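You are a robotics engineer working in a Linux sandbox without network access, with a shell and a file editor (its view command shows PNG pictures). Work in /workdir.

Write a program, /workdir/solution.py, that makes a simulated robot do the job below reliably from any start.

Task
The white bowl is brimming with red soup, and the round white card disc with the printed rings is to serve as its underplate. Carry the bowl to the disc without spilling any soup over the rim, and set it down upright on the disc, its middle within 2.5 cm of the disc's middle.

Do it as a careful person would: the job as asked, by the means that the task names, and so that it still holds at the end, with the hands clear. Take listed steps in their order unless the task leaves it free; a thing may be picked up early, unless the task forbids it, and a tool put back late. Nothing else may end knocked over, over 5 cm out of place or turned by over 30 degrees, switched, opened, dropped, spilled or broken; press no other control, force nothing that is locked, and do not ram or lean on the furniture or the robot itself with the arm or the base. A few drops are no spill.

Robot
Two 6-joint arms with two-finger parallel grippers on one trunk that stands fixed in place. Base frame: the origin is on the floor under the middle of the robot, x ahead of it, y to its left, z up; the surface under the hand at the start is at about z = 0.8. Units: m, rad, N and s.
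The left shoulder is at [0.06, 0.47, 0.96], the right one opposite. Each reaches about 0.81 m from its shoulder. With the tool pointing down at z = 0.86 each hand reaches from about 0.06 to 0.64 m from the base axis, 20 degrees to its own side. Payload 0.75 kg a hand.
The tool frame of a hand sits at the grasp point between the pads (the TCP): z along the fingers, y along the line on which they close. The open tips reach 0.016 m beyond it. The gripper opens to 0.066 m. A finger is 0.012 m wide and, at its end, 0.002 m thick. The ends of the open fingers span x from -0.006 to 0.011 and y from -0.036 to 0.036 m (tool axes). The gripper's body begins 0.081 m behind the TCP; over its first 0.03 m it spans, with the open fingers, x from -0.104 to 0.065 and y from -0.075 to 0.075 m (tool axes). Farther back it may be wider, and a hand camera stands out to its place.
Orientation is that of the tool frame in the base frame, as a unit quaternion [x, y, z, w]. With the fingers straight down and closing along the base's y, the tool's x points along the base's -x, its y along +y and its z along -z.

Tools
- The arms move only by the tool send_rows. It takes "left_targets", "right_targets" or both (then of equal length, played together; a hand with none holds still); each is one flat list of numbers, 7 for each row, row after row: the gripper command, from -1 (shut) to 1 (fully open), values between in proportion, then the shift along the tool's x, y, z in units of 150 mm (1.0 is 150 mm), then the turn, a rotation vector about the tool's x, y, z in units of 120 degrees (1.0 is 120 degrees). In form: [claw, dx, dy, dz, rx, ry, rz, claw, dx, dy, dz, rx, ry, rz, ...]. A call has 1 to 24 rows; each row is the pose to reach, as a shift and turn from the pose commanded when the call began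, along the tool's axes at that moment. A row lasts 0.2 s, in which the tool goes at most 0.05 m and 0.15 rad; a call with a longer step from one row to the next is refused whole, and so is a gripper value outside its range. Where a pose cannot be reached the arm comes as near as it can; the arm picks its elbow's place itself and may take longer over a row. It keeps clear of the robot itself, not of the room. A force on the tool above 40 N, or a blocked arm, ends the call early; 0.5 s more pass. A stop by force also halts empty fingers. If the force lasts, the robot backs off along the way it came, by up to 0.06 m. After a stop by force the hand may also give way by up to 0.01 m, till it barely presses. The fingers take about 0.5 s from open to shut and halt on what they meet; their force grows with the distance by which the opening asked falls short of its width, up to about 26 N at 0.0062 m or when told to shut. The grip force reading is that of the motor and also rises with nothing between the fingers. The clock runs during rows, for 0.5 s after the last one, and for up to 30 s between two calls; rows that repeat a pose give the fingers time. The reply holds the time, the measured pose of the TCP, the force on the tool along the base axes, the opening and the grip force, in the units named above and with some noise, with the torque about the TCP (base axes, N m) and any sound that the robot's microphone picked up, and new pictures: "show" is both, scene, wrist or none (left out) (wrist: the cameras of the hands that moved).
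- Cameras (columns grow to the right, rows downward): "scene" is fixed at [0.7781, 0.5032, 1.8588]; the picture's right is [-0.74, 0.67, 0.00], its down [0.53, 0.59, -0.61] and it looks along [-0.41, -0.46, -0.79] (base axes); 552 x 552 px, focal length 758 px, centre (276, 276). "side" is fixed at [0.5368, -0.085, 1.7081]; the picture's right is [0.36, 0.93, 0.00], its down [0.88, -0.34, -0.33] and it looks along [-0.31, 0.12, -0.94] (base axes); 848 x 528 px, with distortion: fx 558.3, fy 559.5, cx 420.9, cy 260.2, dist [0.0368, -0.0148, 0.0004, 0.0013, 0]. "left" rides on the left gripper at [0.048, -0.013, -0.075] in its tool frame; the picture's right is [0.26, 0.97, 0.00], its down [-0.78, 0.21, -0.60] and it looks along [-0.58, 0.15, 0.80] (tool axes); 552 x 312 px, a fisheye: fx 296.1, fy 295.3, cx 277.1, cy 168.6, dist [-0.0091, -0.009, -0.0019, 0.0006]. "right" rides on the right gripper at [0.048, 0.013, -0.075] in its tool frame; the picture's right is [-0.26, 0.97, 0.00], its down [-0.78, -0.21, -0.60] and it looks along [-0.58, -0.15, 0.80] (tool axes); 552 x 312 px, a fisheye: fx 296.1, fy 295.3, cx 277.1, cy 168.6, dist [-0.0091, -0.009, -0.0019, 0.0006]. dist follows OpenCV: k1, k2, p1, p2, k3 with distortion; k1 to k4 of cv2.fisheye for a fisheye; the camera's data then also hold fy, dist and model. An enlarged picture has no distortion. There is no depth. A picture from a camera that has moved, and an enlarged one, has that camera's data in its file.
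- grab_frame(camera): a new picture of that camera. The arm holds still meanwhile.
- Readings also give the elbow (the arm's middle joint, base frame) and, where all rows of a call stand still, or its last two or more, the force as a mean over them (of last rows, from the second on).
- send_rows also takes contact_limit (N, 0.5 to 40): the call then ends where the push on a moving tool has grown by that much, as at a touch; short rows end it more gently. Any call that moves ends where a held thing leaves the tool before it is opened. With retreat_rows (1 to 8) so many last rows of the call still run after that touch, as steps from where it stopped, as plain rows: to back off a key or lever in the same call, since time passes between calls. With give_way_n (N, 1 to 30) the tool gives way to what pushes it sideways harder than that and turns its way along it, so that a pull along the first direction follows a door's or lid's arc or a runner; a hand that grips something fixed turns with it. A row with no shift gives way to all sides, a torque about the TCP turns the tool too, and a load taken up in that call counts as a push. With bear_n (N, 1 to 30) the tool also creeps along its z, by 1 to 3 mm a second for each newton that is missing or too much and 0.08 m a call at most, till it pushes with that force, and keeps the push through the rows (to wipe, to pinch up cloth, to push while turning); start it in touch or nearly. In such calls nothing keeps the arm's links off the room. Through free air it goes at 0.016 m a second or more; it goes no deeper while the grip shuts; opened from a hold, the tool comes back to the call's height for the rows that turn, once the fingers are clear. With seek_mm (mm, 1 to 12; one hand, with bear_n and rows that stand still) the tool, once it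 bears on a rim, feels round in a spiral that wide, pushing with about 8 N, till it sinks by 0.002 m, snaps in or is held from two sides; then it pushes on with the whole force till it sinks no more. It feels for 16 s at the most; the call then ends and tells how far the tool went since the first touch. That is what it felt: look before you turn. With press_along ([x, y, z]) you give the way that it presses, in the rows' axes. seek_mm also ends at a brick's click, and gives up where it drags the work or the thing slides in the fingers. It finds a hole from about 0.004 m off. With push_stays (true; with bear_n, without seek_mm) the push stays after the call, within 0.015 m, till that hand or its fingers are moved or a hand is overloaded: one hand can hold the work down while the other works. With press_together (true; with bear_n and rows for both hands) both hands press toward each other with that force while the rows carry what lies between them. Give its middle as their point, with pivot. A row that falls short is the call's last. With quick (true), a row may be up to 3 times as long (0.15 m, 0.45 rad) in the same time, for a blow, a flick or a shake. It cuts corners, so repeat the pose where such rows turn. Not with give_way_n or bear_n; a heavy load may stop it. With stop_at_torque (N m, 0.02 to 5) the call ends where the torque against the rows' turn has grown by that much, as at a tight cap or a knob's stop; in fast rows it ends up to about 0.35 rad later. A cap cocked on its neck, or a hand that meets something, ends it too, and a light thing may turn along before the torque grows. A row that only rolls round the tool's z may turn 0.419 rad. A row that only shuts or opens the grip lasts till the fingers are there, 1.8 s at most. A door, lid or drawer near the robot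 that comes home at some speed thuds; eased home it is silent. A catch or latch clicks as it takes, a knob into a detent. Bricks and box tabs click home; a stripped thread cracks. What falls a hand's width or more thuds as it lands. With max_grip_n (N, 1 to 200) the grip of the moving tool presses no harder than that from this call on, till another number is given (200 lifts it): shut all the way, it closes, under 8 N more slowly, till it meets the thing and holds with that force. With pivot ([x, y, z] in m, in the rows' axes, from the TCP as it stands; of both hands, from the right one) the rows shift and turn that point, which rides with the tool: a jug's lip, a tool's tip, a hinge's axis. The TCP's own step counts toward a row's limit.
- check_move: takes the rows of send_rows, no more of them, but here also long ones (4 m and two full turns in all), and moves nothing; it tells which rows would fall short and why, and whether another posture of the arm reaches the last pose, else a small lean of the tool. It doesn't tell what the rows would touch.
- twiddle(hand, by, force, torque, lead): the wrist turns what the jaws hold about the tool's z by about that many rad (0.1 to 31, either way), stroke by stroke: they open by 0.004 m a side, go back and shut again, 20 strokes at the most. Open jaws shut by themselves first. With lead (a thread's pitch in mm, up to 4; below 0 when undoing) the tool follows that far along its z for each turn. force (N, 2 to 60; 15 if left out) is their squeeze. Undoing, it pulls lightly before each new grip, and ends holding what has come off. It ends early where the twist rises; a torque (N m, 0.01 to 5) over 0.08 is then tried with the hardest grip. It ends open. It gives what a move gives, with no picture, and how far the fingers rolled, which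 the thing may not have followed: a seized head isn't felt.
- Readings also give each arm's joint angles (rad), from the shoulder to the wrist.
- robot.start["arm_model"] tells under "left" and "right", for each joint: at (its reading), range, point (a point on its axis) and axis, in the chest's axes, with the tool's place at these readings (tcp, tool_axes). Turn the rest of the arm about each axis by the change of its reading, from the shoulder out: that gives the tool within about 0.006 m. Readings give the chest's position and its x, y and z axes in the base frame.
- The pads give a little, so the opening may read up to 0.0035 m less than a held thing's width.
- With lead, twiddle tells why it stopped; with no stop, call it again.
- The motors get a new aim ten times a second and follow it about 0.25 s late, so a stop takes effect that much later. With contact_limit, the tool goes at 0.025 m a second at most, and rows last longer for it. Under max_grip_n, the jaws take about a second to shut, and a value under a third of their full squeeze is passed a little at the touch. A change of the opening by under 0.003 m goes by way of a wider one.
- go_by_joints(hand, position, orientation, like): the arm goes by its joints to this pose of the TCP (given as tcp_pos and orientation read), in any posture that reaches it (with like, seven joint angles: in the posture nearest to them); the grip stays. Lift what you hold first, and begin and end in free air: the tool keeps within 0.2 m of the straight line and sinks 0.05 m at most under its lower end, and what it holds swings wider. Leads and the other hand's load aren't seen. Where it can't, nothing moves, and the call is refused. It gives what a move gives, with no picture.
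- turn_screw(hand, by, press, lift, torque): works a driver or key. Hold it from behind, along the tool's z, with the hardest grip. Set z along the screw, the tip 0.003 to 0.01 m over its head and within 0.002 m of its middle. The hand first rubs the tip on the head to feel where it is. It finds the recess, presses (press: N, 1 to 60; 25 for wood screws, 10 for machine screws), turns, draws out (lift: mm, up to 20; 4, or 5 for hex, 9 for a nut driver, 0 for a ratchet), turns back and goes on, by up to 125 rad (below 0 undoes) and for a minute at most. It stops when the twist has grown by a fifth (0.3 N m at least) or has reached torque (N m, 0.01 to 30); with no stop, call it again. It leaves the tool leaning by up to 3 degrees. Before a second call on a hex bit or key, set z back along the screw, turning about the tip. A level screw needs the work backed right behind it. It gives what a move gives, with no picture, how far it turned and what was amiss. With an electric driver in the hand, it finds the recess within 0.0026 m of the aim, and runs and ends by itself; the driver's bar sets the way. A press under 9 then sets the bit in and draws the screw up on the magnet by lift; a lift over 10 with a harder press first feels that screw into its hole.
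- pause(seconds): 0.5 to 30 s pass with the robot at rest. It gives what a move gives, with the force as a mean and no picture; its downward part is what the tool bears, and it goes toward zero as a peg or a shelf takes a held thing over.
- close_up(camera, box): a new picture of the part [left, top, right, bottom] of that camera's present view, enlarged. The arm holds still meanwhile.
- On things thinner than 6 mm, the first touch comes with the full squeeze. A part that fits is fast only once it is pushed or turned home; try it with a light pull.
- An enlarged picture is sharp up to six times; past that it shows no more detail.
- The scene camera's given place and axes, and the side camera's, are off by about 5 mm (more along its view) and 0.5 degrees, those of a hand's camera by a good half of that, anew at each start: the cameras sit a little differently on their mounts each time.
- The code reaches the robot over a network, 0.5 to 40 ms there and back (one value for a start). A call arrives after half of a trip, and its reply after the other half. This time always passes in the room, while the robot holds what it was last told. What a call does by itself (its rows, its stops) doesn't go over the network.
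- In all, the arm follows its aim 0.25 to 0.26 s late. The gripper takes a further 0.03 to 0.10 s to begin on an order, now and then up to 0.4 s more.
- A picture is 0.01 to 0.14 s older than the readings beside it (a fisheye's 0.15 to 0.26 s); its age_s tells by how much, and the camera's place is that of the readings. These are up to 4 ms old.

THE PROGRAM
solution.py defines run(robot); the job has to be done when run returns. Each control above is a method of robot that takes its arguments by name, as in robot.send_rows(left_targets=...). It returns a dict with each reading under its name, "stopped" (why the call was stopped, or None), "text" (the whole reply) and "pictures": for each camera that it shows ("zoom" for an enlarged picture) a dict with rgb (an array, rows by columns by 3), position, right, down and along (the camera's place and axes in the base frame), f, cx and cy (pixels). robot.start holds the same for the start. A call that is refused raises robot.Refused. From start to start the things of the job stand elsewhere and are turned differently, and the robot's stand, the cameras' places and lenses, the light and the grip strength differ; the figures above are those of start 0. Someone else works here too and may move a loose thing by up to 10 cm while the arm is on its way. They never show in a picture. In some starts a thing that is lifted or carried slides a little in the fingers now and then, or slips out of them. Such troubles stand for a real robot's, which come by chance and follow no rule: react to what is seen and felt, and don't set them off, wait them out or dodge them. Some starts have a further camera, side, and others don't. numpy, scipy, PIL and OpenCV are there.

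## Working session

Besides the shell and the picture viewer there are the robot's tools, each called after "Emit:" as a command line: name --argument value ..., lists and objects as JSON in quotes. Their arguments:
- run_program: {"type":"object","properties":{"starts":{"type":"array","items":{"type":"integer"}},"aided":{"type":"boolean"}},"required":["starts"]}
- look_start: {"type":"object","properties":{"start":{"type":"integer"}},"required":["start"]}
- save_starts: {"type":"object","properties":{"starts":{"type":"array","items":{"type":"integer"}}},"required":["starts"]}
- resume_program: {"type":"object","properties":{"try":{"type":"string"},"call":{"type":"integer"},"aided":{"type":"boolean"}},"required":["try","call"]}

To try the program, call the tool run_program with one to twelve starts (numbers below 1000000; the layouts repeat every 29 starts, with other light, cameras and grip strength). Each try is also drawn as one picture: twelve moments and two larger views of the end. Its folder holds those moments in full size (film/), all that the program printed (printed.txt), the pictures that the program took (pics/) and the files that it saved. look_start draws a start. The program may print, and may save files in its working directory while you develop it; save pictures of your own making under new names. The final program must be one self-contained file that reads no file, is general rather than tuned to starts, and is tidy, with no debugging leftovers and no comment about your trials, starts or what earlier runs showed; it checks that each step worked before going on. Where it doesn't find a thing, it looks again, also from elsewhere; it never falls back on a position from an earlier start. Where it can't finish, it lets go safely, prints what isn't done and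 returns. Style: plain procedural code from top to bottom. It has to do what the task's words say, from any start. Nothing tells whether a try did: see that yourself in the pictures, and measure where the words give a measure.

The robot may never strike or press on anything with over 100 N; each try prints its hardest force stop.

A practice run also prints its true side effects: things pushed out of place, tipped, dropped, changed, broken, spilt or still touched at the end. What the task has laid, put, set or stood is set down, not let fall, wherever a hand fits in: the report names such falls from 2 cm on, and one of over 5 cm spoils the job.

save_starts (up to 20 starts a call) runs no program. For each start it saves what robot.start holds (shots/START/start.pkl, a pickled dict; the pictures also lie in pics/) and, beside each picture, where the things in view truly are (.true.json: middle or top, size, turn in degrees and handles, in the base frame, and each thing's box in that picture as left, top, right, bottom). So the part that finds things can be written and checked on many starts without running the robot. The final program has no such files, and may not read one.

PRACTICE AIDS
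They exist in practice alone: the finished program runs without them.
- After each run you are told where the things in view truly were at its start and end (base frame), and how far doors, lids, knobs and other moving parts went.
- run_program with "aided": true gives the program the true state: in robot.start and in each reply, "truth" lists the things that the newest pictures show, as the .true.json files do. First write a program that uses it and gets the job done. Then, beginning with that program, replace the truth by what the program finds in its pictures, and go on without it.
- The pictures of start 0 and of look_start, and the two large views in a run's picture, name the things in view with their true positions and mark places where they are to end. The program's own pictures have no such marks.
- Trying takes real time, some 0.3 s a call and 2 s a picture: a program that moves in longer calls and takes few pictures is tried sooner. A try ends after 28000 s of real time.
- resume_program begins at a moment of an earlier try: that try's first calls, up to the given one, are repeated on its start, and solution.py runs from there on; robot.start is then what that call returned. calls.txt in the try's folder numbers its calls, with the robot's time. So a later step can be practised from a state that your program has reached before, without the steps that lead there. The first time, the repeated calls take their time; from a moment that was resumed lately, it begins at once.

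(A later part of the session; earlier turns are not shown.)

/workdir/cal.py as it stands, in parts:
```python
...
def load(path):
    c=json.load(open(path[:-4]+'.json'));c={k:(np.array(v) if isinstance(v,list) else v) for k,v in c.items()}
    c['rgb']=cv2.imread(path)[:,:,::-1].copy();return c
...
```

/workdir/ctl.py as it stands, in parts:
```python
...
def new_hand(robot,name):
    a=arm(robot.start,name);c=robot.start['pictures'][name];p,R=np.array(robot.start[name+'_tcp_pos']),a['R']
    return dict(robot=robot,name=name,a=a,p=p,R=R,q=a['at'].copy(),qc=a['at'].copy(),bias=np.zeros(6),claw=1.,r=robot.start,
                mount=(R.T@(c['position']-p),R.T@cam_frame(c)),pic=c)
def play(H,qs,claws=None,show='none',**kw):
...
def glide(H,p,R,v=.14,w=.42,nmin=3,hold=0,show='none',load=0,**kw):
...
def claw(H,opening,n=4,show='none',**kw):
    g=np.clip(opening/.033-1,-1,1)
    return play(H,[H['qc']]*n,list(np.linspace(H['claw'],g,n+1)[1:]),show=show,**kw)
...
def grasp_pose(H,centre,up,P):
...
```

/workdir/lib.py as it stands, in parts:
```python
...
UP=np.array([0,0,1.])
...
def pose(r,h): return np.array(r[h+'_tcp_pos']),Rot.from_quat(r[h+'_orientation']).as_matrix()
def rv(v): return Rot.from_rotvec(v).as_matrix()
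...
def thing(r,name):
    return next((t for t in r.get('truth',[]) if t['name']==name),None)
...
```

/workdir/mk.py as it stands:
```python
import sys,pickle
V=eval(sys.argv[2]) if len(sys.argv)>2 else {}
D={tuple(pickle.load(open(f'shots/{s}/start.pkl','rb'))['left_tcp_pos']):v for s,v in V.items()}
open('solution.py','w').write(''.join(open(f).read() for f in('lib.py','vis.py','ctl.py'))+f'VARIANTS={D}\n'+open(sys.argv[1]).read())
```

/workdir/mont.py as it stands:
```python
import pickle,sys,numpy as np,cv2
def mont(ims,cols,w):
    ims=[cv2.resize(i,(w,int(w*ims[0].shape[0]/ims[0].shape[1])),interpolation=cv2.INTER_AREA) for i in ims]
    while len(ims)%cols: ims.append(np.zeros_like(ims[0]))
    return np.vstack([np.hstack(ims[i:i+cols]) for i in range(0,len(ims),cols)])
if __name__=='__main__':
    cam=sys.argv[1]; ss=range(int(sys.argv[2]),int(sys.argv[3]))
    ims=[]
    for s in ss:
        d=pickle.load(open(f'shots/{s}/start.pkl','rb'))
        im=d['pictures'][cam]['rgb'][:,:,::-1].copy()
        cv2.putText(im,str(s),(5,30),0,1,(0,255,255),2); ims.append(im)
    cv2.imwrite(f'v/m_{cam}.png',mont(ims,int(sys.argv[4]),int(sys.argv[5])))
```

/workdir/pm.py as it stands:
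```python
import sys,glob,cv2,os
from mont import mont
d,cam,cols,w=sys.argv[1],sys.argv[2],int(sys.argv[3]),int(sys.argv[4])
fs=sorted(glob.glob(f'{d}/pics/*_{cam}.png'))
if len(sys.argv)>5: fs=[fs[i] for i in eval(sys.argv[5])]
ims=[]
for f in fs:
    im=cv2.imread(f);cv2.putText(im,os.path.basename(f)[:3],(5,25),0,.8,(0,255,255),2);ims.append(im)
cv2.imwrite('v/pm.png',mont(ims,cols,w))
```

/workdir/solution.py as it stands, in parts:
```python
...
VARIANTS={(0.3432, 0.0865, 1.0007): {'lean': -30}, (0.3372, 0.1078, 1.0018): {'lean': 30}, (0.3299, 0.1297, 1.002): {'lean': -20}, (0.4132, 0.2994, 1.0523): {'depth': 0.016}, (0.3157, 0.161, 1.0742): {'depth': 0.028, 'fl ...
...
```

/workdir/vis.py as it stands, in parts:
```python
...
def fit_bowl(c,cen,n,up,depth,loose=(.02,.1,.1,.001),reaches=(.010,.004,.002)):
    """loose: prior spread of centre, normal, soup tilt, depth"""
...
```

View /workdir/v/pm.png

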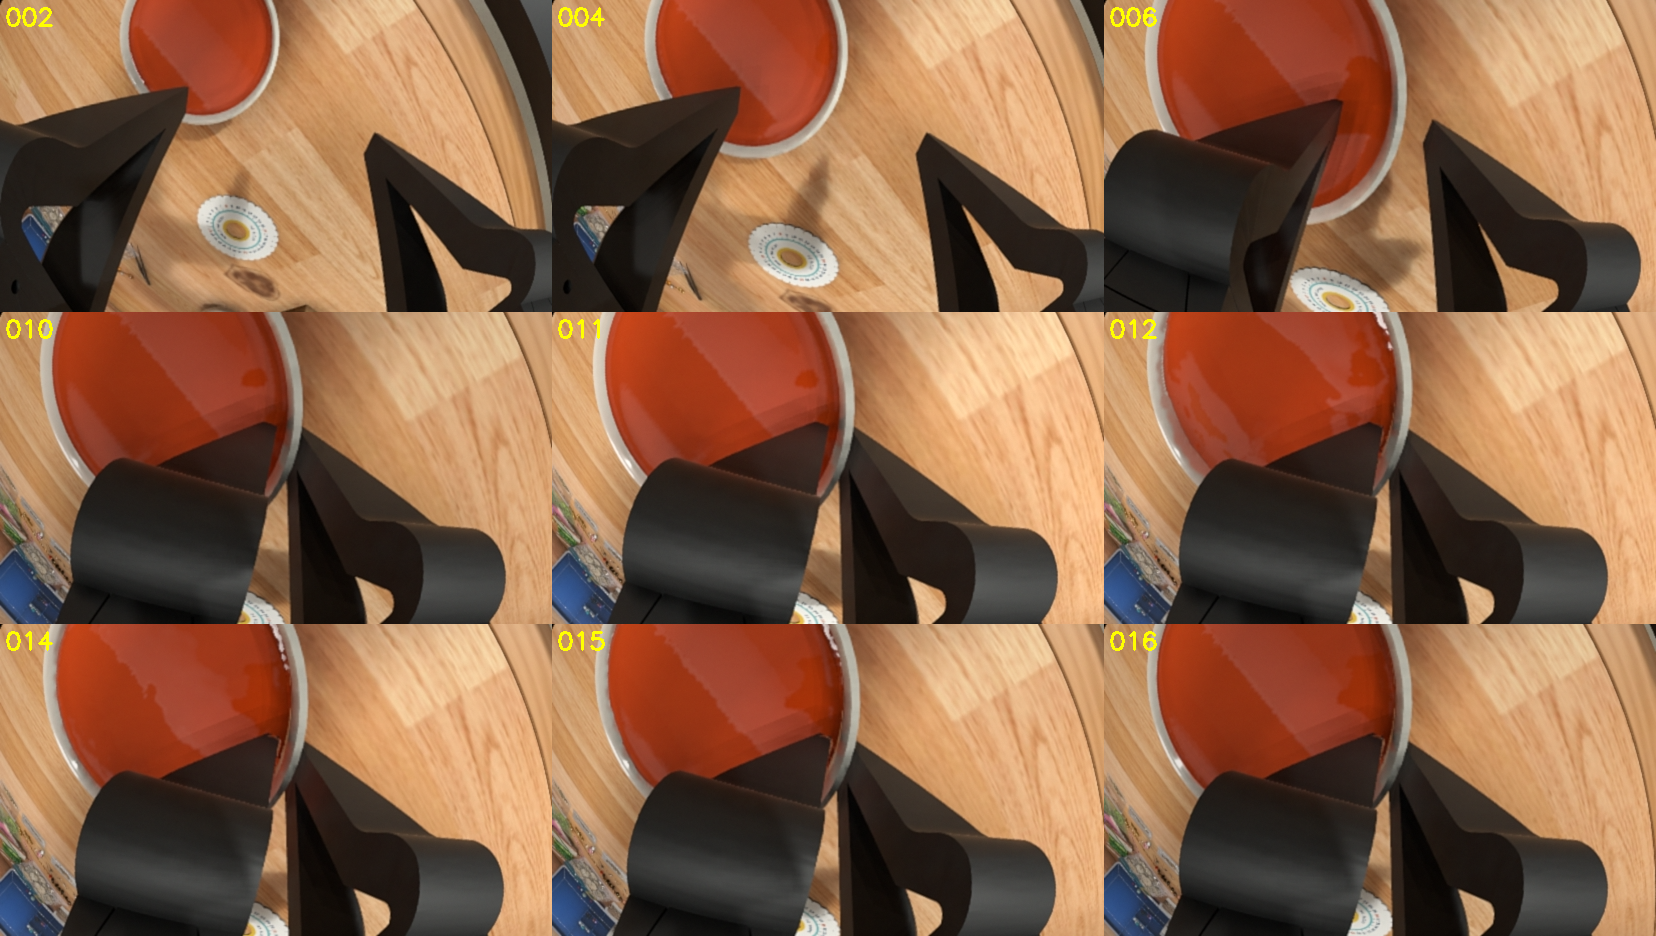

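```bash
cd /workdir && cat > t5.py <<'E'
exec(open('lib.py').read())
import glob
for d in ['runs/008_start2']+sorted(glob.glob('runs/009*')):
    try: L=pickle.load(open(d+'/log.pkl','rb'))
    except Exception as e: print(d,e);continue
    print(d)
    for it in L[2:9]:
        tag,r=it[0],it[1];t=thing(r,'bead bowl')
        n='left' if 'left' in r.get('pictures',{}) else 'right'
        p,R=pose(r,n);y=R[:,1]*(1 if n=='left' else -1)
        az=np.degrees(np.arctan2(y[1],y[0]))
        if t: print('  %-6s'%tag,'t%.1f'%r['clock'],'op',r[n+'_opening'],r[n+'_finger_force'],'yaw',t['yaw'],'az %.1f'%az,'rel %.1f'%((az-t['yaw'])%(360/14)),t['centre'],t['tilt'])
print(t)
E
python3 t5.py; cat runs/009_start6/calls.txt | cut -c1-150 | head -20
```

```text
runs/008_start2
  down   t13.7 op 0.0301 0.1 yaw 91.0 az 131.5 rel 14.8 [0.386, 0.08, 0.826] 0
  fix    t15.5 op 0.0301 0.1 yaw 91.0 az 131.3 rel 14.6 [0.386, 0.08, 0.826] 0
  shut   t19.2 op 0.0038 32.8 yaw 90.0 az 131.6 rel 15.9 [0.385, 0.08, 0.826] 0
  lift   t21.2 op 0.0038 33.0 yaw 89.0 az 131.3 rel 16.6 [0.386, 0.08, 0.826] 0
  lift   t23.2 op 0.0038 33.1 yaw 89.0 az 131.4 rel 16.7 [0.385, 0.079, 0.83] 1
  lift   t25.1 op 0.0038 33.3 yaw 89.0 az 131.6 rel 16.9 [0.386, 0.078, 0.833] 0
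  lift   t27.1 op 0.0038 32.8 yaw 90.0 az 132.1 rel 16.4 [0.384, 0.082, 0.836] 1
runs/009_start1
  down   t15.4 op 0.0301 0.0 yaw -108.0 az 166.5 rel 17.3 [0.402, -0.252, 0.826] 0
  shut   t23.9 op 0.006 4.8 yaw -114.0 az 166.2 rel 23.0 [0.402, -0.256, 0.826] 0
  lift   t25.9 op 0.006 4.0 yaw -114.0 az 166.0 rel 22.8 [0.401, -0.257, 0.827] 3
  lift   t27.8 op 0.0063 5.7 yaw -116.0 az 166.7 rel 25.5 [0.403, -0.256, 0.828] 4
  lift   t29.8 op 0.0069 6.8 yaw -117.0 az 166.8 rel 1.0 [0.4, -0.258, 0.829] 5
  lift   t31.8 op 0.008 10.2 yaw -116.0 az 167.5 rel 0.7 [0.4, -0.254, 0.834] 8
runs/009_start10
  down   t15.4 op 0.0299 0.1 yaw 161.0 az -177.2 rel 21.8 [0.424, -0.229, 0.826] 0
  fix    t17.1 op 0.0299 0.0 yaw 161.0 az -177.4 rel 21.6 [0.424, -0.229, 0.826] 0
  shut   t20.6 op 0.0045 22.1 yaw 161.0 az -177.7 rel 21.3 [0.424, -0.229, 0.826] 0
  lift   t22.6 op 0.0044 22.3 yaw 162.0 az -178.0 rel 20.0 [0.425, -0.229, 0.827] 2
  lift   t24.6 op 0.0045 21.7 yaw 162.0 az -177.8 rel 20.2 [0.427, -0.226, 0.828] 5
  lift   t26.6 op 0.0047 21.9 yaw 163.0 az -177.8 rel 19.2 [0.426, -0.224, 0.833] 4
  lift   t28.6 op 0.0047 21.8 yaw 163.0 az -177.6 rel 19.4 [0.422, -0.227, 0.837] 3
runs/009_start4
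  down   t13.2 op 0.0301 0.0 yaw 65.0 az 77.0 rel 12.0 [0.466, -0.122, 0.826] 0
  shut   t16.7 op 0.0053 32.0 yaw 51.0 az 76.8 rel 0.1 [0.455, -0.12, 0.826] 0
  lift   t18.7 op 0.0053 31.8 yaw 52.0 az 77.1 rel 25.1 [0.455, -0.121, 0.826] 1
  lift   t20.7 op 0.0053 32.2 yaw 52.0 az 77.4 rel 25.4 [0.455, -0.121, 0.828] 2
  lift   t22.8 op 0.0053 32.4 yaw 52.0 az 77.8 rel 0.1 [0.455, -0.119, 0.826] 2
  lift   t24.8 op 0.0053 31.5 yaw 52.0 az 77.6 rel 25.6 [0.455, -0.118, 0.831] 2
  lift   t26.8 op 0.0053 31.9 yaw 52.0 az 77.8 rel 0.1 [0.455, -0.119, 0.846] 3
runs/009_start5
  down   t14.2 op 0.0299 0.0 yaw -154.0 az 162.0 rel 7.5 [0.457, -0.06, 0.826] 0
  shut   t17.5 op 0.0049 30.8 yaw -155.0 az 162.3 rel 8.7 [0.461, -0.063, 0.826] 0
  lift   t19.4 op 0.0049 31.5 yaw -155.0 az 162.3 rel 8.7 [0.461, -0.063, 0.826] 1
  lift   t21.4 op 0.0049 30.5 yaw -155.0 az 162.1 rel 8.5 [0.46, -0.065, 0.83] 3
  lift   t23.4 op 0.0049 31.1 yaw -154.0 az 162.4 rel 7.8 [0.461, -0.062, 0.827] 3
  lift   t25.4 op 0.0049 30.7 yaw -155.0 az 162.2 rel 8.6 [0.461, -0.062, 0.835] 1
  lift   t27.3 op 0.0049 30.7 yaw -155.0 az 162.3 rel 8.7 [0.459, -0.061, 0.846] 3
runs/009_start6
  down   t13.4 op 0.0299 0.2 yaw 68.0 az 123.8 rel 4.4 [0.37, 0.014, 0.826] 0
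  shut   t21.5 op 0.0054 3.9 yaw 68.0 az 123.9 rel 4.5 [0.37, 0.014, 0.826] 0
  lift   t23.4 op 0.0053 3.5 yaw 67.0 az 123.3 rel 4.9 [0.37, 0.014, 0.826] 0
  lift   t25.4 op 0.0041 29.8 yaw 63.0 az 123.6 rel 9.2 [0.369, 0.014, 0.826] 1
  lift   t27.4 op 0.004 30.0 yaw 63.0 az 124.6 rel 10.2 [0.368, 0.009, 0.837] 2
  lift   t29.4 op 0.004 29.9 yaw 63.0 az 124.3 rel 9.9 [0.367, 0.013, 0.838] 2
  lift   t31.3 op 0.004 30.1 yaw 63.0 az 124.4 rel 9.9 [0.367, 0.014, 0.846] 2
runs/009_start7
  down   t12.6 op 0.03 0.0 yaw 46.0 az 120.6 rel 23.1 [0.407, -0.082, 0.826] 0
  shut   t15.9 op 0.0047 32.6 yaw 43.0 az 120.6 rel 0.4 [0.408, -0.088, 0.826] 1
  lift   t17.9 op 0.0047 32.2 yaw 43.0 az 120.8 rel 0.7 [0.407, -0.086, 0.826] 1
  lift   t19.9 op 0.0048 32.8 yaw 43.0 az 121.1 rel 0.9 [0.409, -0.089, 0.835] 2
  lift   t21.9 op 0.0047 33.1 yaw 43.0 az 121.0 rel 0.9 [0.406, -0.089, 0.827] 1
  lift   t23.9 op 0.0047 32.4 yaw 43.0 az 121.0 rel 0.9 [0.404, -0.086, 0.839] 1
  lift   t25.9 op 0.0048 32.5 yaw 43.0 az 121.1 rel 1.0 [0.406, -0.085, 0.845] 1
{'name': 'bead bowl', 'centre': [0.406, -0.085, 0.845], 'size': [0.12, 0.117, 0.051], 'yaw': 43.0, 'tilt': 1, 'foot_top_z': [0.818, 0.872]}
1 3.8 s send_rows
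2 6.9 s send_rows
3 9.1 s send_rows
4 10.7 s send_rows
5 13.4 s send_rows
6 20.4 s send_rows
7 21.5 s send_rows
8 23.4 s send_rows
9 25.4 s send_rows
10 27.4 s send_rows
11 29.4 s send_rows
12 31.3 s send_rows
13 34.7 s send_rows
14 38.1 s send_rows
15 41.5 s send_rows
16 43.4 s send_rows
17 45.4 s send_rows
18 47.4 s send_rows
19 49.3 s send_rows
20 51.3 s send_rows
```

```bash
cd /workdir && cat > e4.py <<'E'
def say(*a): print(' '.join(' '.join(map(str,a)).split()),file=open('log.txt','a'))
def run(robot):
    st=robot.start;P=dict(flare=16,lean=0,depth=.022,lift=.02)
    P.update(VARIANTS.get(tuple(st['left_tcp_pos']),{}))
    Hs={n:new_hand(robot,n) for n in('left','right')};LOG=[]
    b=np.array(thing(st,'bead bowl')['centre']);b[2]=.851;d=np.array(thing(st,'braiding disc')['centre'])
    name=min(Hs,key=lambda n:max(np.linalg.norm((x-Hs[n]['a']['pt'][1])[:2]) for x in(b,d)))
    H=Hs[name];O=Hs['left' if name=='right' else 'right'];sy=1 if name=='left' else -1
    glide(O,np.array([.33,-sy*.42,1.08]),O['R'])
    B=dict(centre=b,normal=UP,up=UP,depth=SOUP_DEPTH)
    def rep(tag):
        r=H['r'];t=thing(r,'bead bowl');R=H['R'];y=R[:,1]*sy;az=np.degrees(np.arctan2(y[1],y[0]))
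        say('%-6s'%tag,'t%.1f'%r['clock'],'op%.1f'%(r[name+'_opening']*1e3),'f',r[name+'_finger_force'],'az%.1f'%az,'lag',np.degrees(H['qc']-H['q']).round(2)[3:],'|',t and(t['centre'],t['tilt'],t['yaw'],'rel %.1f'%(az-t['yaw'])))
    def look_table(reaches=(.010,.004,.002)):
        B.update(fit_bowl(H['pic'],B['centre'],B['normal'],B['normal'],B['depth'],loose=(.02,.05,.002,.0002),reaches=reaches))
    p,R=grasp_pose(H,b,UP,P)
    glide(H,p-.10*R[:,2],R,hold=1,show='wrist');look_table((.02,.012,.004,.002));rep('hover')
    p,R=grasp_pose(H,B['centre'],B['normal'],P)
    glide(H,p-.045*R[:,2],R,v=.06,hold=1,show='wrist');look_table();rep('above')
    claw(H,.03)
    p,R=grasp_pose(H,B['centre'],B['normal'],P)
    glide(H,p,R,v=.03,hold=1,show='wrist');look_table();rep('down')
    p,R=grasp_pose(H,B['centre'],B['normal'],P)
    glide(H,p,R,v=.03,hold=1,show='wrist');look_table();rep('fix')
    claw(H,.014,n=4);rep('14')
    c=B['centre']
    for k in range(13):
        claw(H,0,n=1,max_grip_n=5);rep('pinch');play(H,[H['qc']]*3);rep('wait')
        if k==12: break
        claw(H,.014,n=1)
        Y=rv(B['normal']*np.radians(3*(k+1)))
        glide(H,c+Y@(p-c),Y@R,v=.03,hold=1)
    for f in(7,9,11,14,17,20,24,200):
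        play(H,[H['qc']]*2,max_grip_n=f);rep('f%d'%f)
    print(H['r']['text'])
    claw(H,.02,n=4)
    glide(H,H['p']-.05*H['R'][:,2],H['R'],v=.03)
E
python3 mk.py e4.py
```

```text
(no output)
```

Emit:
run_program --starts '[6]' --aided true

```text
start 6: the program ran to its end; ended at 100 s after 67 calls; force stops 0; side effects: none; picture: runs/010_start6/film.png
truly, at the start (base frame, m): bead bowl middle [0.37, 0.014, 0.826], turned 68.0 degrees; braiding disc middle [0.5, 0.17, 0.801], turned -128.0 degrees; gift box lid middle [0.545, 0.355, 0.824], turned -86.0 degrees; gift box middle [0.545, 0.355, 0.815], turned -86.0 degrees; spray bottle trigger middle [0.342, 0.625, 1.025], turned to -0.0 degrees (shut 0.0, open 20.0); dip dish middle [0.655, 0.3, 0.815], turned -90.0 degrees; copper wire reel middle [0.64, 0.385, 0.81], turned -90.0 degrees; resin pendant middle [0.613, 0.473, 0.803], turned -30.0 degrees; silver bangle middle [0.545, 0.53, 0.804], turned -90.0 degrees; spray bottle middle [0.305, 0.625, 0.935], turned 180.0 degrees; silver ring middle [0.615, 0.53, 0.803], turned -90.0 degrees; sponge middle [0.415, 0.625, 0.816]; tweezers middle [0.712, 0.157, 0.803], turned -90.0 degrees; tweezer leg middle [0.723, 0.159, 0.803], turned to -0.0 degrees (shut 0.0, open 8.0); head pin bag middle [0.731, 0.105, 0.803], turned -90.0 degrees
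truly, at the end (base frame, m): bead bowl middle [0.369, 0.015, 0.826], turned 70.0 degrees; braiding disc middle [0.5, 0.17, 0.801], turned -128.0 degrees; steel bench block middle [0.545, -0.47, 0.81], turned -85.0 degrees; chasing hammer middle [0.273, -0.697, 0.812], turned 88.0 degrees; order card middle [0.385, -0.635, 0.8], turned -87.0 degrees; rubber stamp middle [0.54, -0.58, 0.839], turned -10.0 degrees; gift box lid middle [0.545, 0.355, 0.824], turned -86.0 degrees; copper blank middle [0.615, -0.475, 0.801], turned -90.0 degrees; gift box middle [0.545, 0.355, 0.815], turned -86.0 degrees; crimp tube packet middle [0.703, 0.032, 0.804], turned -90.0 degrees; crimp bead packet middle [0.695, -0.046, 0.802], turned -90.0 degrees; drop earring middle [0.72, -0.021, 0.806], turned -90.0 degrees; leather tag middle [0.662, -0.424, 0.801], turned -96.0 degrees; head pin bag middle [0.731, 0.105, 0.803], turned -90.0 degrees; tweezers middle [0.712, 0.157, 0.803], turned -90.0 degrees; eye pin bag middle [0.717, -0.108, 0.801], turned -90.0 degrees
truly, parts that move: spray bottle trigger turns from 0 (shut) to 20 (open) degrees: -0 at the start, -0 to -0 on the way, -0 at the end; tweezer leg turns from 0 (shut) to 8 (open) degrees: -0 at the start, -0 to -0 on the way, -0 at the end
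clock: 95.7
left_tcp_pos: [0.3164, 0.0285, 0.8441]
left_orientation: [-0.566, 0.809, -0.125, 0.096]
left_contact_force: [-4.0, 10.2, 1.8]
left_mean force: [-3.76, 9.33, 2.52]
left_ft_torque: [-0.2, 0.03, 0.01]
left_opening: 0.0036
left_finger_force: 30.2
left_joint angles: [1.134, 0.55, 0.0, 1.55, -0.309, 0.85, 2.538]
left_elbow: [0.1471, 0.2839, 1.186]
right_tcp_pos: [0.3278, -0.4225, 1.0804]
right_orientation: [0.0, 1.0, 0.003, 0.005]
right_contact_force: [0.6, -0.4, -0.4]
right_mean force: [1.01, 0.01, -0.03]
right_ft_torque: [0.0, 0.0, -0.03]
right_opening: 0.0659
right_finger_force: 0.1
right_joint angles: [0.173, -0.293, 0.0, 1.812, 0.003, 1.613, 0.171]
right_elbow: [0.0286, -0.4748, 1.2618]
left joints allow a turn about the tool's z of: [5.585, -0.524]
chest position: [-0.0001, 0.0001, 0.96]
chest axes: [[1.0, 0.0, 0.0], [0.0, 1.0, 0.0], [0.0, 0.0, 1.0]]
```

```bash
cd /workdir && cat runs/010_start6/log.txt
```

```text
hover t6.9 op66.1 f 0.0 az124.3 lag [ 0.8 -0.3 -0.45] | ([0.37, 0.014, 0.826], 0, 68.0, 'rel 56.3')
above t9.1 op66.1 f 0.2 az123.7 lag [ 0.8 -0.39 -0.6 ] | ([0.37, 0.014, 0.826], 0, 68.0, 'rel 55.7')
down t13.4 op29.9 f 0.1 az123.8 lag [ 1.2 -0.44 -0.88] | ([0.37, 0.014, 0.826], 0, 68.0, 'rel 55.8')
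fix t15.2 op29.9 f 0.0 az123.0 lag [ 0.88 -0.33 -0.65] | ([0.37, 0.014, 0.826], 0, 68.0, 'rel 55.0')
14 t16.5 op14.1 f 0.1 az122.9 lag [ 1.01 -0.36 -0.64] | ([0.37, 0.014, 0.826], 0, 68.0, 'rel 54.9')
pinch t17.6 op5.4 f 4.0 az122.9 lag [ 0.6 -0.33 -0.31] | ([0.369, 0.014, 0.826], 0, 67.0, 'rel 55.9')
wait t18.8 op5.3 f 4.2 az122.9 lag [ 0.6 -0.34 -0.31] | ([0.369, 0.015, 0.826], 0, 67.0, 'rel 55.9')
pinch t23.0 op4.2 f 7.5 az126.8 lag [ 0.82 -0.14 -0.76] | ([0.368, 0.013, 0.826], 0, 64.0, 'rel 62.8')
wait t24.1 op4.2 f 6.2 az126.8 lag [ 0.82 -0.16 -0.75] | ([0.368, 0.013, 0.826], 0, 64.0, 'rel 62.8')
pinch t29.8 op3.7 f 6.6 az129.4 lag [ 0.78 -0.42 -0.3 ] | ([0.369, 0.013, 0.826], 0, 66.0, 'rel 63.4')
wait t30.9 op3.7 f 6.5 az129.4 lag [ 0.78 -0.42 -0.3 ] | ([0.369, 0.013, 0.826], 0, 66.0, 'rel 63.4')
pinch t35.6 op3.9 f 6.4 az132.2 lag [ 0.5 -0.13 -0.02] | ([0.369, 0.015, 0.826], 0, 68.0, 'rel 64.2')
wait t36.8 op3.9 f 6.3 az132.2 lag [ 0.5 -0.13 -0.02] | ([0.369, 0.015, 0.826], 0, 68.0, 'rel 64.2')
pinch t41.4 op4.4 f 4.1 az135.5 lag [ 1.15 -0.16 -0.89] | ([0.369, 0.015, 0.826], 0, 69.0, 'rel 66.5')
wait t42.5 op4.4 f 3.2 az135.5 lag [ 1.15 -0.17 -0.9 ] | ([0.369, 0.015, 0.826], 0, 69.0, 'rel 66.5')
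pinch t47.4 op4.7 f 6.9 az138.4 lag [ 0.69 -0.27 -0.24] | ([0.369, 0.016, 0.826], 0, 70.0, 'rel 68.4')
wait t48.5 op4.7 f 6.6 az138.4 lag [ 0.89 -0.31 -0.45] | ([0.369, 0.015, 0.826], 0, 70.0, 'rel 68.4')
pinch t52.7 op4.9 f 6.6 az141.8 lag [ 1.07 -0.15 -0.81] | ([0.37, 0.015, 0.826], 0, 70.0, 'rel 71.8')
wait t53.8 op5.3 f 6.8 az141.8 lag [ 1.07 -0.15 -0.83] | ([0.37, 0.015, 0.826], 0, 70.0, 'rel 71.8')
pinch t57.8 op5.7 f 3.6 az144.9 lag [ 1.14 -0.33 -0.9 ] | ([0.37, 0.015, 0.826], 0, 70.0, 'rel 74.9')
wait t58.9 op5.7 f 4.1 az144.9 lag [ 1.14 -0.34 -0.91] | ([0.37, 0.015, 0.826], 0, 70.0, 'rel 74.9')
pinch t63.2 op5.3 f 6.2 az147.6 lag [ 0.63 -0.48 -0.49] | ([0.368, 0.013, 0.826], 0, 67.0, 'rel 80.6')
wait t64.4 op5.2 f 6.6 az147.5 lag [ 0.85 -0.29 -0.6 ] | ([0.368, 0.013, 0.826], 0, 67.0, 'rel 80.5')
pinch t69.4 op4.4 f 6.1 az150.6 lag [ 1.31 -0.17 -0.94] | ([0.368, 0.012, 0.826], 0, 64.0, 'rel 86.6')
wait t70.5 op4.4 f 6.2 az150.6 lag [ 1.31 -0.16 -0.94] | ([0.368, 0.012, 0.826], 0, 64.0, 'rel 86.6')
pinch t75.4 op3.7 f 6.8 az153.6 lag [ 0.85 -0.25 -0.41] | ([0.368, 0.012, 0.826], 0, 64.0, 'rel 89.6')
wait t76.6 op3.7 f 6.7 az153.6 lag [ 0.85 -0.25 -0.41] | ([0.368, 0.012, 0.826], 0, 64.0, 'rel 89.6')
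pinch t81.4 op3.8 f 6.4 az156.4 lag [ 0.93 -0.35 -0.34] | ([0.367, 0.014, 0.826], 0, 67.0, 'rel 89.4')
wait t82.5 op3.8 f 6.5 az156.4 lag [ 0.94 -0.35 -0.34] | ([0.367, 0.014, 0.826], 0, 67.0, 'rel 89.4')
pinch t87.2 op3.8 f 6.1 az159.5 lag [ 0.99 -0.23 -0.48] | ([0.369, 0.015, 0.826], 0, 70.0, 'rel 89.5')
wait t88.4 op3.8 f 6.5 az159.5 lag [ 1. -0.23 -0.48] | ([0.369, 0.015, 0.826], 0, 70.0, 'rel 89.5')
f7 t89.3 op3.8 f 7.0 az159.5 lag [ 0.99 -0.23 -0.47] | ([0.369, 0.015, 0.826], 0, 70.0, 'rel 89.5')
f9 t90.2 op3.8 f 6.9 az159.5 lag [ 0.99 -0.24 -0.47] | ([0.369, 0.015, 0.826], 0, 70.0, 'rel 89.5')
f11 t91.1 op3.8 f 11.7 az159.5 lag [ 0.91 -0.04 -0.42] | ([0.369, 0.015, 0.826], 0, 70.0, 'rel 89.5')
f14 t92.0 op3.8 f 11.7 az159.5 lag [ 0.91 -0.04 -0.42] | ([0.369, 0.015, 0.826], 0, 70.0, 'rel 89.5')
f17 t92.9 op3.7 f 17.8 az159.7 lag [ 0.96 -0.09 -0.71] | ([0.369, 0.015, 0.826], 0, 70.0, 'rel 89.7')
f20 t93.8 op3.7 f 17.9 az159.7 lag [ 0.95 -0.12 -0.69] | ([0.369, 0.015, 0.826], 0, 70.0, 'rel 89.7')
f24 t94.8 op3.6 f 29.9 az159.8 lag [ 0.87 -0.31 -0.7 ] | ([0.369, 0.015, 0.826], 0, 70.0, 'rel 89.8')
f200 t95.7 op3.6 f 30.2 az159.8 lag [ 0.87 -0.32 -0.7 ] | ([0.369, 0.015, 0.826], 0, 70.0, 'rel 89.8')
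```

```bash
cd /workdir && python3 - <<'E'
s=open('e4.py').read()
a=s.index("    for k in range(13):");b=s.index("    claw(H,.02,n=4)")
s=s[:a]+'''    k=0
    for f in(2,3):
      for j in range(7):
        claw(H,0,n=1,max_grip_n=f,show='wrist');rep('pinch%d'%f)
        F=fit_bowl(H['pic'],B['centre'],B['normal'],B['normal'],B['depth'],loose=(.003,.02,.05,1e-5),reaches=(.012,.005,.002))
        say('   slosh',np.degrees(H['R'].T@(F['normal']-F['up'])).round(1)[:2],F['inner'],(H['R'].T@(F['centre']-H['p'])*1e3).round(1),np.degrees(H['R'].T@F['normal']).round(1)[:2])
        claw(H,.012,n=1)
        k+=1 if f==2 else -1
        Y=rv(B['normal']*np.radians(4*k))
        glide(H,c+Y@(p-c),Y@R,v=.03,hold=1)
    claw(H,0,n=1,max_grip_n=3);rep('pinch')
    for f in(6,10,14,18,24,200):
        play(H,[H['qc']]*1,max_grip_n=f,show='wrist');rep('f%d'%f)
        F=fit_bowl(H['pic'],B['centre'],B['normal'],B['normal'],B['depth'],loose=(.003,.02,.05,1e-5),reaches=(.012,.005,.002))
        say('   slosh',np.degrees(H['R'].T@(F['normal']-F['up'])).round(1)[:2],F['inner'],(H['R'].T@(F['centre']-H['p'])*1e3).round(1),np.degrees(H['R'].T@F['normal']).round(1)[:2])
'''+s[b:]
open('e5.py','w').write(s)
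E
python3 mk.py e5.py
```

```text
(no output)
```

Emit:
run_program --starts '[6]' --aided true

```text
start 6: the program crashed; ended at 22 s after 11 calls; force stops 0; side effects: bead bowl is still touched; picture: runs/011_start6/film.png
truly, at the start (base frame, m): bead bowl middle [0.37, 0.014, 0.826], turned 68.0 degrees; braiding disc middle [0.5, 0.17, 0.801], turned -128.0 degrees; gift box lid middle [0.545, 0.355, 0.824], turned -86.0 degrees; gift box middle [0.545, 0.355, 0.815], turned -86.0 degrees; spray bottle trigger middle [0.342, 0.625, 1.025], turned to -0.0 degrees (shut 0.0, open 20.0); dip dish middle [0.655, 0.3, 0.815], turned -90.0 degrees; copper wire reel middle [0.64, 0.385, 0.81], turned -90.0 degrees; resin pendant middle [0.613, 0.473, 0.803], turned -30.0 degrees; silver bangle middle [0.545, 0.53, 0.804], turned -90.0 degrees; spray bottle middle [0.305, 0.625, 0.935], turned 180.0 degrees; silver ring middle [0.615, 0.53, 0.803], turned -90.0 degrees; sponge middle [0.415, 0.625, 0.816]; tweezers middle [0.712, 0.157, 0.803], turned -90.0 degrees; tweezer leg middle [0.723, 0.159, 0.803], turned to -0.0 degrees (shut 0.0, open 8.0); head pin bag middle [0.731, 0.105, 0.803], turned -90.0 degrees
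truly, at the end (base frame, m): bead bowl middle [0.367, 0.013, 0.826], turned 64.0 degrees; braiding disc middle [0.5, 0.17, 0.801], turned -128.0 degrees; steel bench block middle [0.545, -0.47, 0.81], turned -85.0 degrees; chasing hammer middle [0.273, -0.697, 0.812], turned 88.0 degrees; order card middle [0.385, -0.635, 0.8], turned -87.0 degrees; gift box lid middle [0.545, 0.355, 0.824], turned -86.0 degrees; gift box middle [0.545, 0.355, 0.815], turned -86.0 degrees; rubber stamp middle [0.54, -0.58, 0.839], turned -10.0 degrees; crimp tube packet middle [0.703, 0.032, 0.804], turned -90.0 degrees; crimp bead packet middle [0.695, -0.046, 0.802], turned -90.0 degrees; head pin bag middle [0.731, 0.105, 0.803], turned -90.0 degrees; drop earring middle [0.72, -0.021, 0.806], turned -90.0 degrees; tweezers middle [0.712, 0.157, 0.803], turned -90.0 degrees; dip dish middle [0.655, 0.3, 0.815], turned -90.0 degrees; tweezer leg middle [0.723, 0.159, 0.803], turned to -0.0 degrees (shut 0.0, open 8.0); copper blank middle [0.615, -0.475, 0.801], turned -90.0 degrees
truly, parts that move: spray bottle trigger turns from 0 (shut) to 20 (open) degrees: -0 at the start, -0 to -0 on the way, -0 at the end; tweezer leg turns from 0 (shut) to 8 (open) degrees: -0 at the start, -0 to -0 on the way, -0 at the end
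Traceback (most recent call last):
  File "solution.py", line 216, in run
    say('   slosh',np.degrees(H['R'].T@(F['normal']-F['up'])).round(1)[:2],F['inner'],(H['R'].T@(F['centre']-H['p'])*1e3).round(1),np.degrees(H['R'].T@F['normal']).round(1)[:2])
                                        ~^^^^^^^^^^
TypeError: 'NoneType' object is not subscriptable
```

```bash
cd /workdir && cat runs/011_start6/log.txt
```

```text
hover t6.9 op66.1 f 0.0 az124.3 lag [ 0.75 -0.68 -0.35] | ([0.37, 0.014, 0.826], 0, 68.0, 'rel 56.3')
above t9.1 op66.1 f 0.2 az123.6 lag [ 0.65 -0.87 -0.39] | ([0.37, 0.014, 0.826], 0, 68.0, 'rel 55.6')
down t13.4 op29.9 f 0.0 az123.7 lag [ 1.32 -0.48 -0.86] | ([0.37, 0.014, 0.826], 0, 68.0, 'rel 55.7')
fix t15.2 op29.9 f 0.0 az122.8 lag [ 0.93 -0.14 -0.71] | ([0.37, 0.014, 0.826], 0, 68.0, 'rel 54.8')
14 t16.5 op13.9 f 0.1 az122.6 lag [ 0.79 -0.25 -0.42] | ([0.37, 0.014, 0.826], 0, 68.0, 'rel 54.6')
pinch2 t17.6 op5.5 f 2.7 az122.7 lag [ 0.83 -0.09 -0.52] | ([0.368, 0.016, 0.826], 0, 67.0, 'rel 55.7')
slosh [0.8 1.8] 26 [ -1.1 -53. 8.7] [ 0.5 -14.8]
pinch2 t21.8 op4.0 f 3.3 az127.7 lag [ 1.04 -0.31 -0.81] | ([0.367, 0.013, 0.826], 0, 64.0, 'rel 63.7')
```

```bash
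cd /workdir && python3 pm.py runs/011_start6 left 2 828 "[-4,-3,-2,-1]"
```

```text
(no output)
```

View /workdir/v/pm.png

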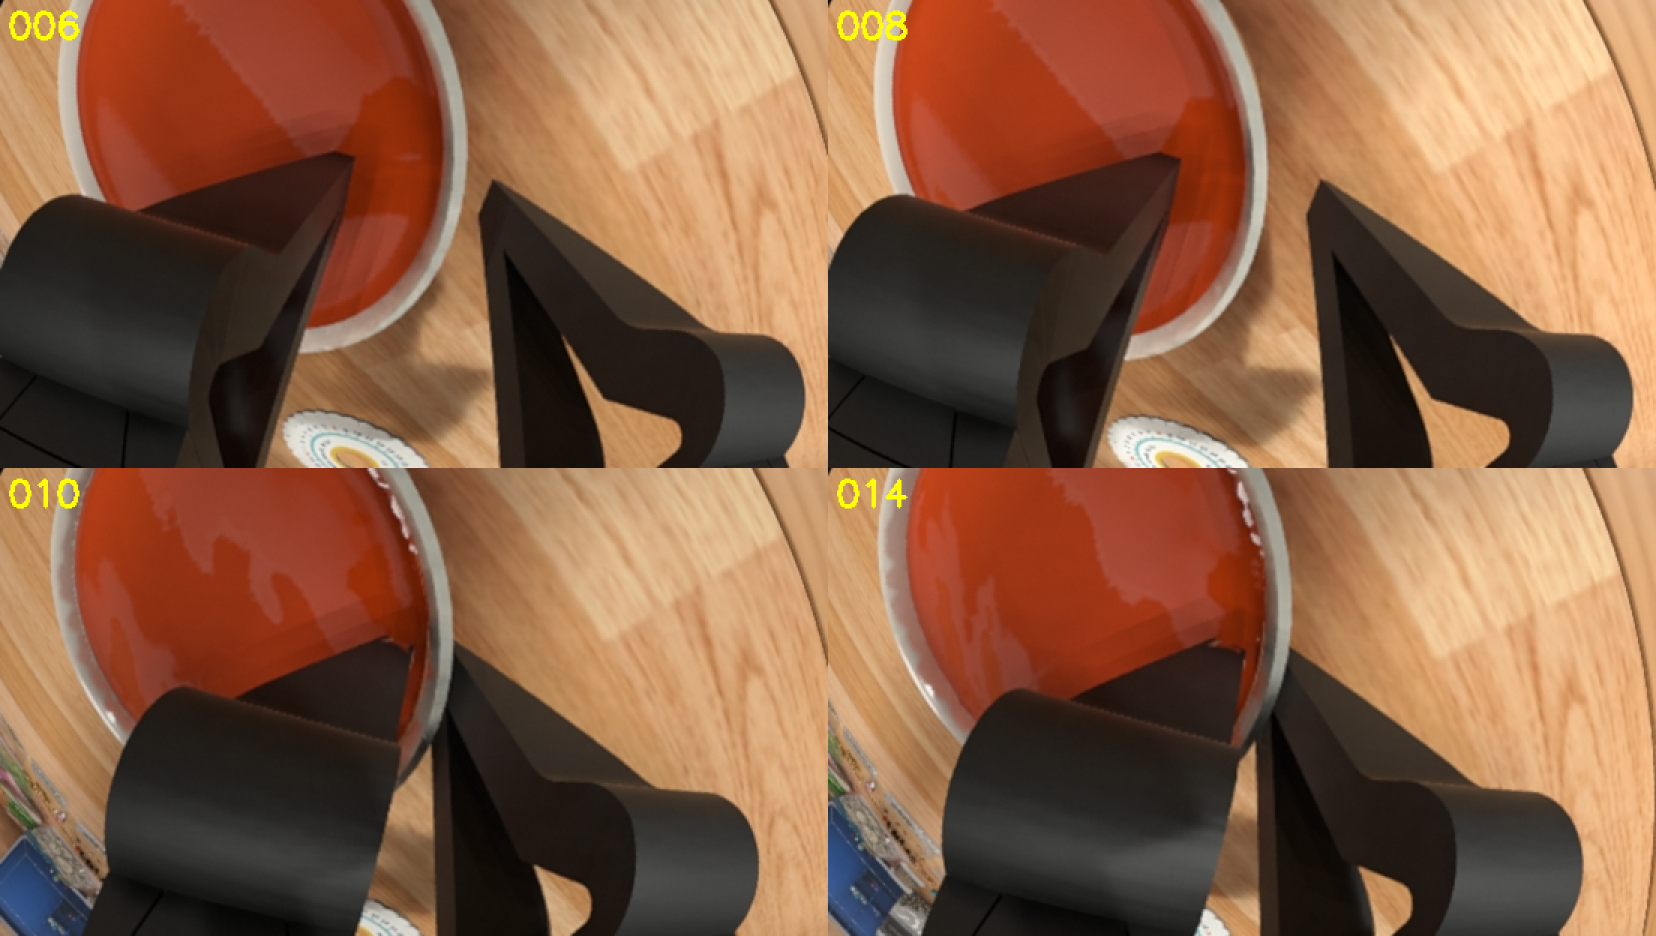

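```bash
cd /workdir && python3 - <<'E'
s=open('e4.py').read()
a=s.index("    for k in range(13):");b=s.index("    claw(H,.02,n=4)")
s=s[:a]+'''    for o in(10.5,7,6.5,6,5.5,5,4.5,4,3.5,3,2.5,2,1,0):
        claw(H,o/1e3,n=1,show='wrist');rep('o%.1f'%o)
        F=fit_bowl(H['pic'],B['centre'],B['normal'],B['normal'],B['depth'],loose=(.003,.02,.05,1e-5),reaches=(.012,.005,.002))
        if F: say('   slosh',np.degrees(H['R'].T@(F['normal']-F['up'])).round(1)[:2],F['inner'],(H['R'].T@(F['centre']-H['p'])*1e3).round(1),np.degrees(H['R'].T@F['normal']).round(1)[:2])
    play(H,[H['qc']]*5);rep('wait')
'''+s[b:]
open('e5.py','w').write(s)
E
python3 mk.py e5.py
```

```text
(no output)
```

Emit:
run_program --starts '[6]' --aided true

```text
start 6: the program ran to its end; ended at 35 s after 24 calls; force stops 0; side effects: none; picture: runs/012_start6/film.png
truly, at the start (base frame, m): bead bowl middle [0.37, 0.014, 0.826], turned 68.0 degrees; braiding disc middle [0.5, 0.17, 0.801], turned -128.0 degrees; gift box lid middle [0.545, 0.355, 0.824], turned -86.0 degrees; gift box middle [0.545, 0.355, 0.815], turned -86.0 degrees; spray bottle trigger middle [0.342, 0.625, 1.025], turned to -0.0 degrees (shut 0.0, open 20.0); dip dish middle [0.655, 0.3, 0.815], turned -90.0 degrees; copper wire reel middle [0.64, 0.385, 0.81], turned -90.0 degrees; resin pendant middle [0.613, 0.473, 0.803], turned -30.0 degrees; silver bangle middle [0.545, 0.53, 0.804], turned -90.0 degrees; spray bottle middle [0.305, 0.625, 0.935], turned 180.0 degrees; silver ring middle [0.615, 0.53, 0.803], turned -90.0 degrees; sponge middle [0.415, 0.625, 0.816]; tweezers middle [0.712, 0.157, 0.803], turned -90.0 degrees; tweezer leg middle [0.723, 0.159, 0.803], turned to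 -0.0 degrees (shut 0.0, open 8.0); head pin bag middle [0.731, 0.105, 0.803], turned -90.0 degrees
truly, at the end (base frame, m): bead bowl middle [0.365, 0.011, 0.826], turned 60.0 degrees; braiding disc middle [0.5, 0.17, 0.801], turned -128.0 degrees; steel bench block middle [0.545, -0.47, 0.81], turned -85.0 degrees; chasing hammer middle [0.273, -0.697, 0.812], turned 88.0 degrees; order card middle [0.385, -0.635, 0.8], turned -87.0 degrees; gift box lid middle [0.545, 0.355, 0.824], turned -86.0 degrees; rubber stamp middle [0.54, -0.58, 0.839], turned -10.0 degrees; gift box middle [0.545, 0.355, 0.815], turned -86.0 degrees; crimp tube packet middle [0.703, 0.032, 0.804], turned -90.0 degrees; crimp bead packet middle [0.695, -0.046, 0.802], turned -90.0 degrees; copper blank middle [0.615, -0.475, 0.801], turned -90.0 degrees; dip dish middle [0.655, 0.3, 0.815], turned -90.0 degrees; head pin bag middle [0.731, 0.105, 0.803], turned -90.0 degrees; tweezers middle [0.712, 0.157, 0.803], turned -90.0 degrees; drop earring middle [0.72, -0.021, 0.806], turned -90.0 degrees; tweezer leg middle [0.723, 0.159, 0.803], turned to -0.0 degrees (shut 0.0, open 8.0)
truly, parts that move: spray bottle trigger turns from 0 (shut) to 20 (open) degrees: -0 at the start, -0 to -0 on the way, -0 at the end; tweezer leg turns from 0 (shut) to 8 (open) degrees: -0 at the start, -0 to -0 on the way, -0 at the end
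STOPPED stopped in row 1 (left hand): the held thing left the tool; the commanded pose is now the measured one clock: 23.4
left_tcp_pos: [0.3377, 0.0569, 0.8461]
left_orientation: [-0.286, 0.946, -0.14, 0.058]
left_contact_force: [3.5, -4.6, 1.6]
left_mean force: [5.93, -9.15, -3.49]
left_ft_torque: [0.32, 0.34, 0.06]
left_opening: 0.0043
left_finger_force: 1.3
left_joint angles: [0.991, 0.464, 0.0, 1.688, -0.049, 0.689, 1.611]
left_elbow: [0.1599, 0.3137, 1.2005]
right_tcp_pos: [0.329, -0.4221, 1.0782]
right_orientation: [0.0, 1.0, 0.003, -0.002]
right_contact_force: [0.3, -1.8, -1.3]
right_mean force: [5.58, 1.52, 0.25]
right_ft_torque: [0.11, -0.24, 0.01]
right_opening: 0.0659
right_finger_force: 0.1
right_joint angles: [0.173, -0.281, 0.0, 1.808, 0.005, 1.618, 0.173]
right_elbow: [0.0361, -0.4738, 1.2654]
left joints allow a turn about the tool's z of: [4.538, -1.396]
chest position: [-0.0001, 0.0001, 0.96]
chest axes: [[1.0, 0.0, 0.0], [0.0, 1.0, 0.0], [0.0, 0.0, 1.0]]
stopped in row 1 (left hand): the held thing left the tool; the commanded pose is now the measured one
```

```bash
cd /workdir && cat runs/012_start6/log.txt;  python3 pm.py runs/012_start6 left 4 480 "list(range(-14,0))"
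```

```text
hover t6.9 op66.1 f 0.0 az124.1 lag [ 0.85 -0.52 -0.34] | ([0.37, 0.014, 0.826], 0, 68.0, 'rel 56.1')
above t9.1 op66.1 f 0.0 az123.6 lag [ 0.71 -0.6 -0.29] | ([0.37, 0.014, 0.826], 0, 68.0, 'rel 55.6')
down t13.4 op29.9 f 0.2 az124.1 lag [ 1.11 -0.49 -1.07] | ([0.37, 0.014, 0.826], 0, 68.0, 'rel 56.1')
fix t15.1 op29.9 f 0.1 az123.3 lag [ 0.84 -0.47 -0.7 ] | ([0.37, 0.014, 0.826], 0, 68.0, 'rel 55.3')
14 t16.5 op13.8 f 0.0 az123.1 lag [ 1.05 -0.12 -0.79] | ([0.37, 0.014, 0.826], 0, 68.0, 'rel 55.1')
o10.5 t17.2 op10.0 f 0.1 az123.0 lag [ 1.14 -0.15 -0.82] | ([0.37, 0.014, 0.826], 0, 68.0, 'rel 55.0')
slosh [0.3 0. ] 33 [ 0.1 -54.2 9.5] [ -0. -15.8]
o7.0 t18.4 op6.4 f 0.8 az123.0 lag [ 1.13 -0.13 -0.82] | ([0.37, 0.014, 0.826], 0, 68.0, 'rel 55.0')
slosh [ 0.3 -0. ] 37 [ 0.3 -53.7 10.1] [ 0.3 -15.8]
o6.5 t19.1 op6.4 f 0.4 az123.0 lag [ 1.16 -0.08 -0.85] | ([0.37, 0.014, 0.826], 0, 68.0, 'rel 55.0')
slosh [ 0.3 -0. ] 37 [ 0.2 -53.7 9.9] [ 0.1 -16. ]
o6.0 t19.9 op6.3 f 0.4 az123.0 lag [ 1.15 -0.1 -0.84] | ([0.37, 0.014, 0.826], 0, 68.0, 'rel 55.0')
slosh [0.3 0. ] 37 [ 0.3 -53.6 10.1] [ 0.1 -16.1]
o5.5 t20.6 op6.2 f 0.1 az123.0 lag [ 1.15 -0.11 -0.85] | ([0.37, 0.014, 0.826], 0, 68.0, 'rel 55.0')
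slosh [0.3 0. ] 36 [ -0. -53.5 10.6] [ 0.2 -15.8]
o5.0 t21.4 op6.2 f 0.0 az123.0 lag [ 1.14 -0.1 -0.84] | ([0.37, 0.014, 0.826], 0, 68.0, 'rel 55.0')
slosh [ 0.3 -0.1] 36 [ 0. -53.4 10.5] [ 0.2 -16. ]
o4.5 t22.2 op6.2 f 0.0 az123.0 lag [ 1.14 -0.11 -0.84] | ([0.37, 0.014, 0.826], 0, 68.0, 'rel 55.0')
slosh [0.3 0. ] 36 [ 0.1 -53.4 10.6] [ 0.1 -16.1]
o4.0 t23.4 op4.3 f 1.3 az123.3 lag [0. 0. 0.] | ([0.365, 0.011, 0.826], 0, 61.0, 'rel 62.3')
slosh [-0.1 2.9] 17 [ 5.2 -53. 10.7] [ -0.1 -15.9]
o3.5 t24.2 op4.0 f 30.1 az123.4 lag [ 0.24 0.03 -0.32] | ([0.365, 0.011, 0.826], 0, 60.0, 'rel 63.4')
slosh [1.6 2.3] 20 [ 6.1 -52.8 10.5] [ -0.1 -15.4]
o3.0 t25.0 op4.1 f 3.7 az123.5 lag [ 0.06 0.1 -0.17] | ([0.365, 0.011, 0.826], 0, 60.0, 'rel 63.5')
slosh [0.5 0.7] 34 [ 6.3 -52.8 10.9] [ -0.1 -15.7]
o2.5 t25.9 op3.9 f 8.3 az123.5 lag [ 0.26 0.11 -0.43] | ([0.365, 0.011, 0.826], 0, 60.0, 'rel 63.5')
slosh [0.5 0.7] 35 [ 6.1 -52.6 10.8] [ -0.3 -15.7]
o2.0 t26.7 op3.9 f 8.9 az123.5 lag [ 0.28 0.11 -0.44] | ([0.365, 0.011, 0.826], 0, 60.0, 'rel 63.5')
slosh [0.5 0.7] 34 [ 6.3 -52.7 10.8] [ -0.3 -15.7]
o1.0 t27.6 op3.7 f 29.7 az123.1 lag [-0.13 0.17 0.42] | ([0.365, 0.011, 0.826], 0, 60.0, 'rel 63.1')
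slosh [0.5 0.8] 36 [ 5.9 -52.7 10.5] [ -0.4 -15.5]
o0.0 t28.4 op3.7 f 29.7 az123.1 lag [-0.15 0.18 0.44] | ([0.365, 0.011, 0.826], 0, 60.0, 'rel 63.1')
slosh [0.5 0.9] 35 [ 6.2 -52.7 10.5] [ -0.2 -15.5]
wait t30.0 op3.7 f 30.2 az123.1 lag [-0.39 0.14 0.63] | ([0.365, 0.011, 0.826], 0, 60.0, 'rel 63.1')
```

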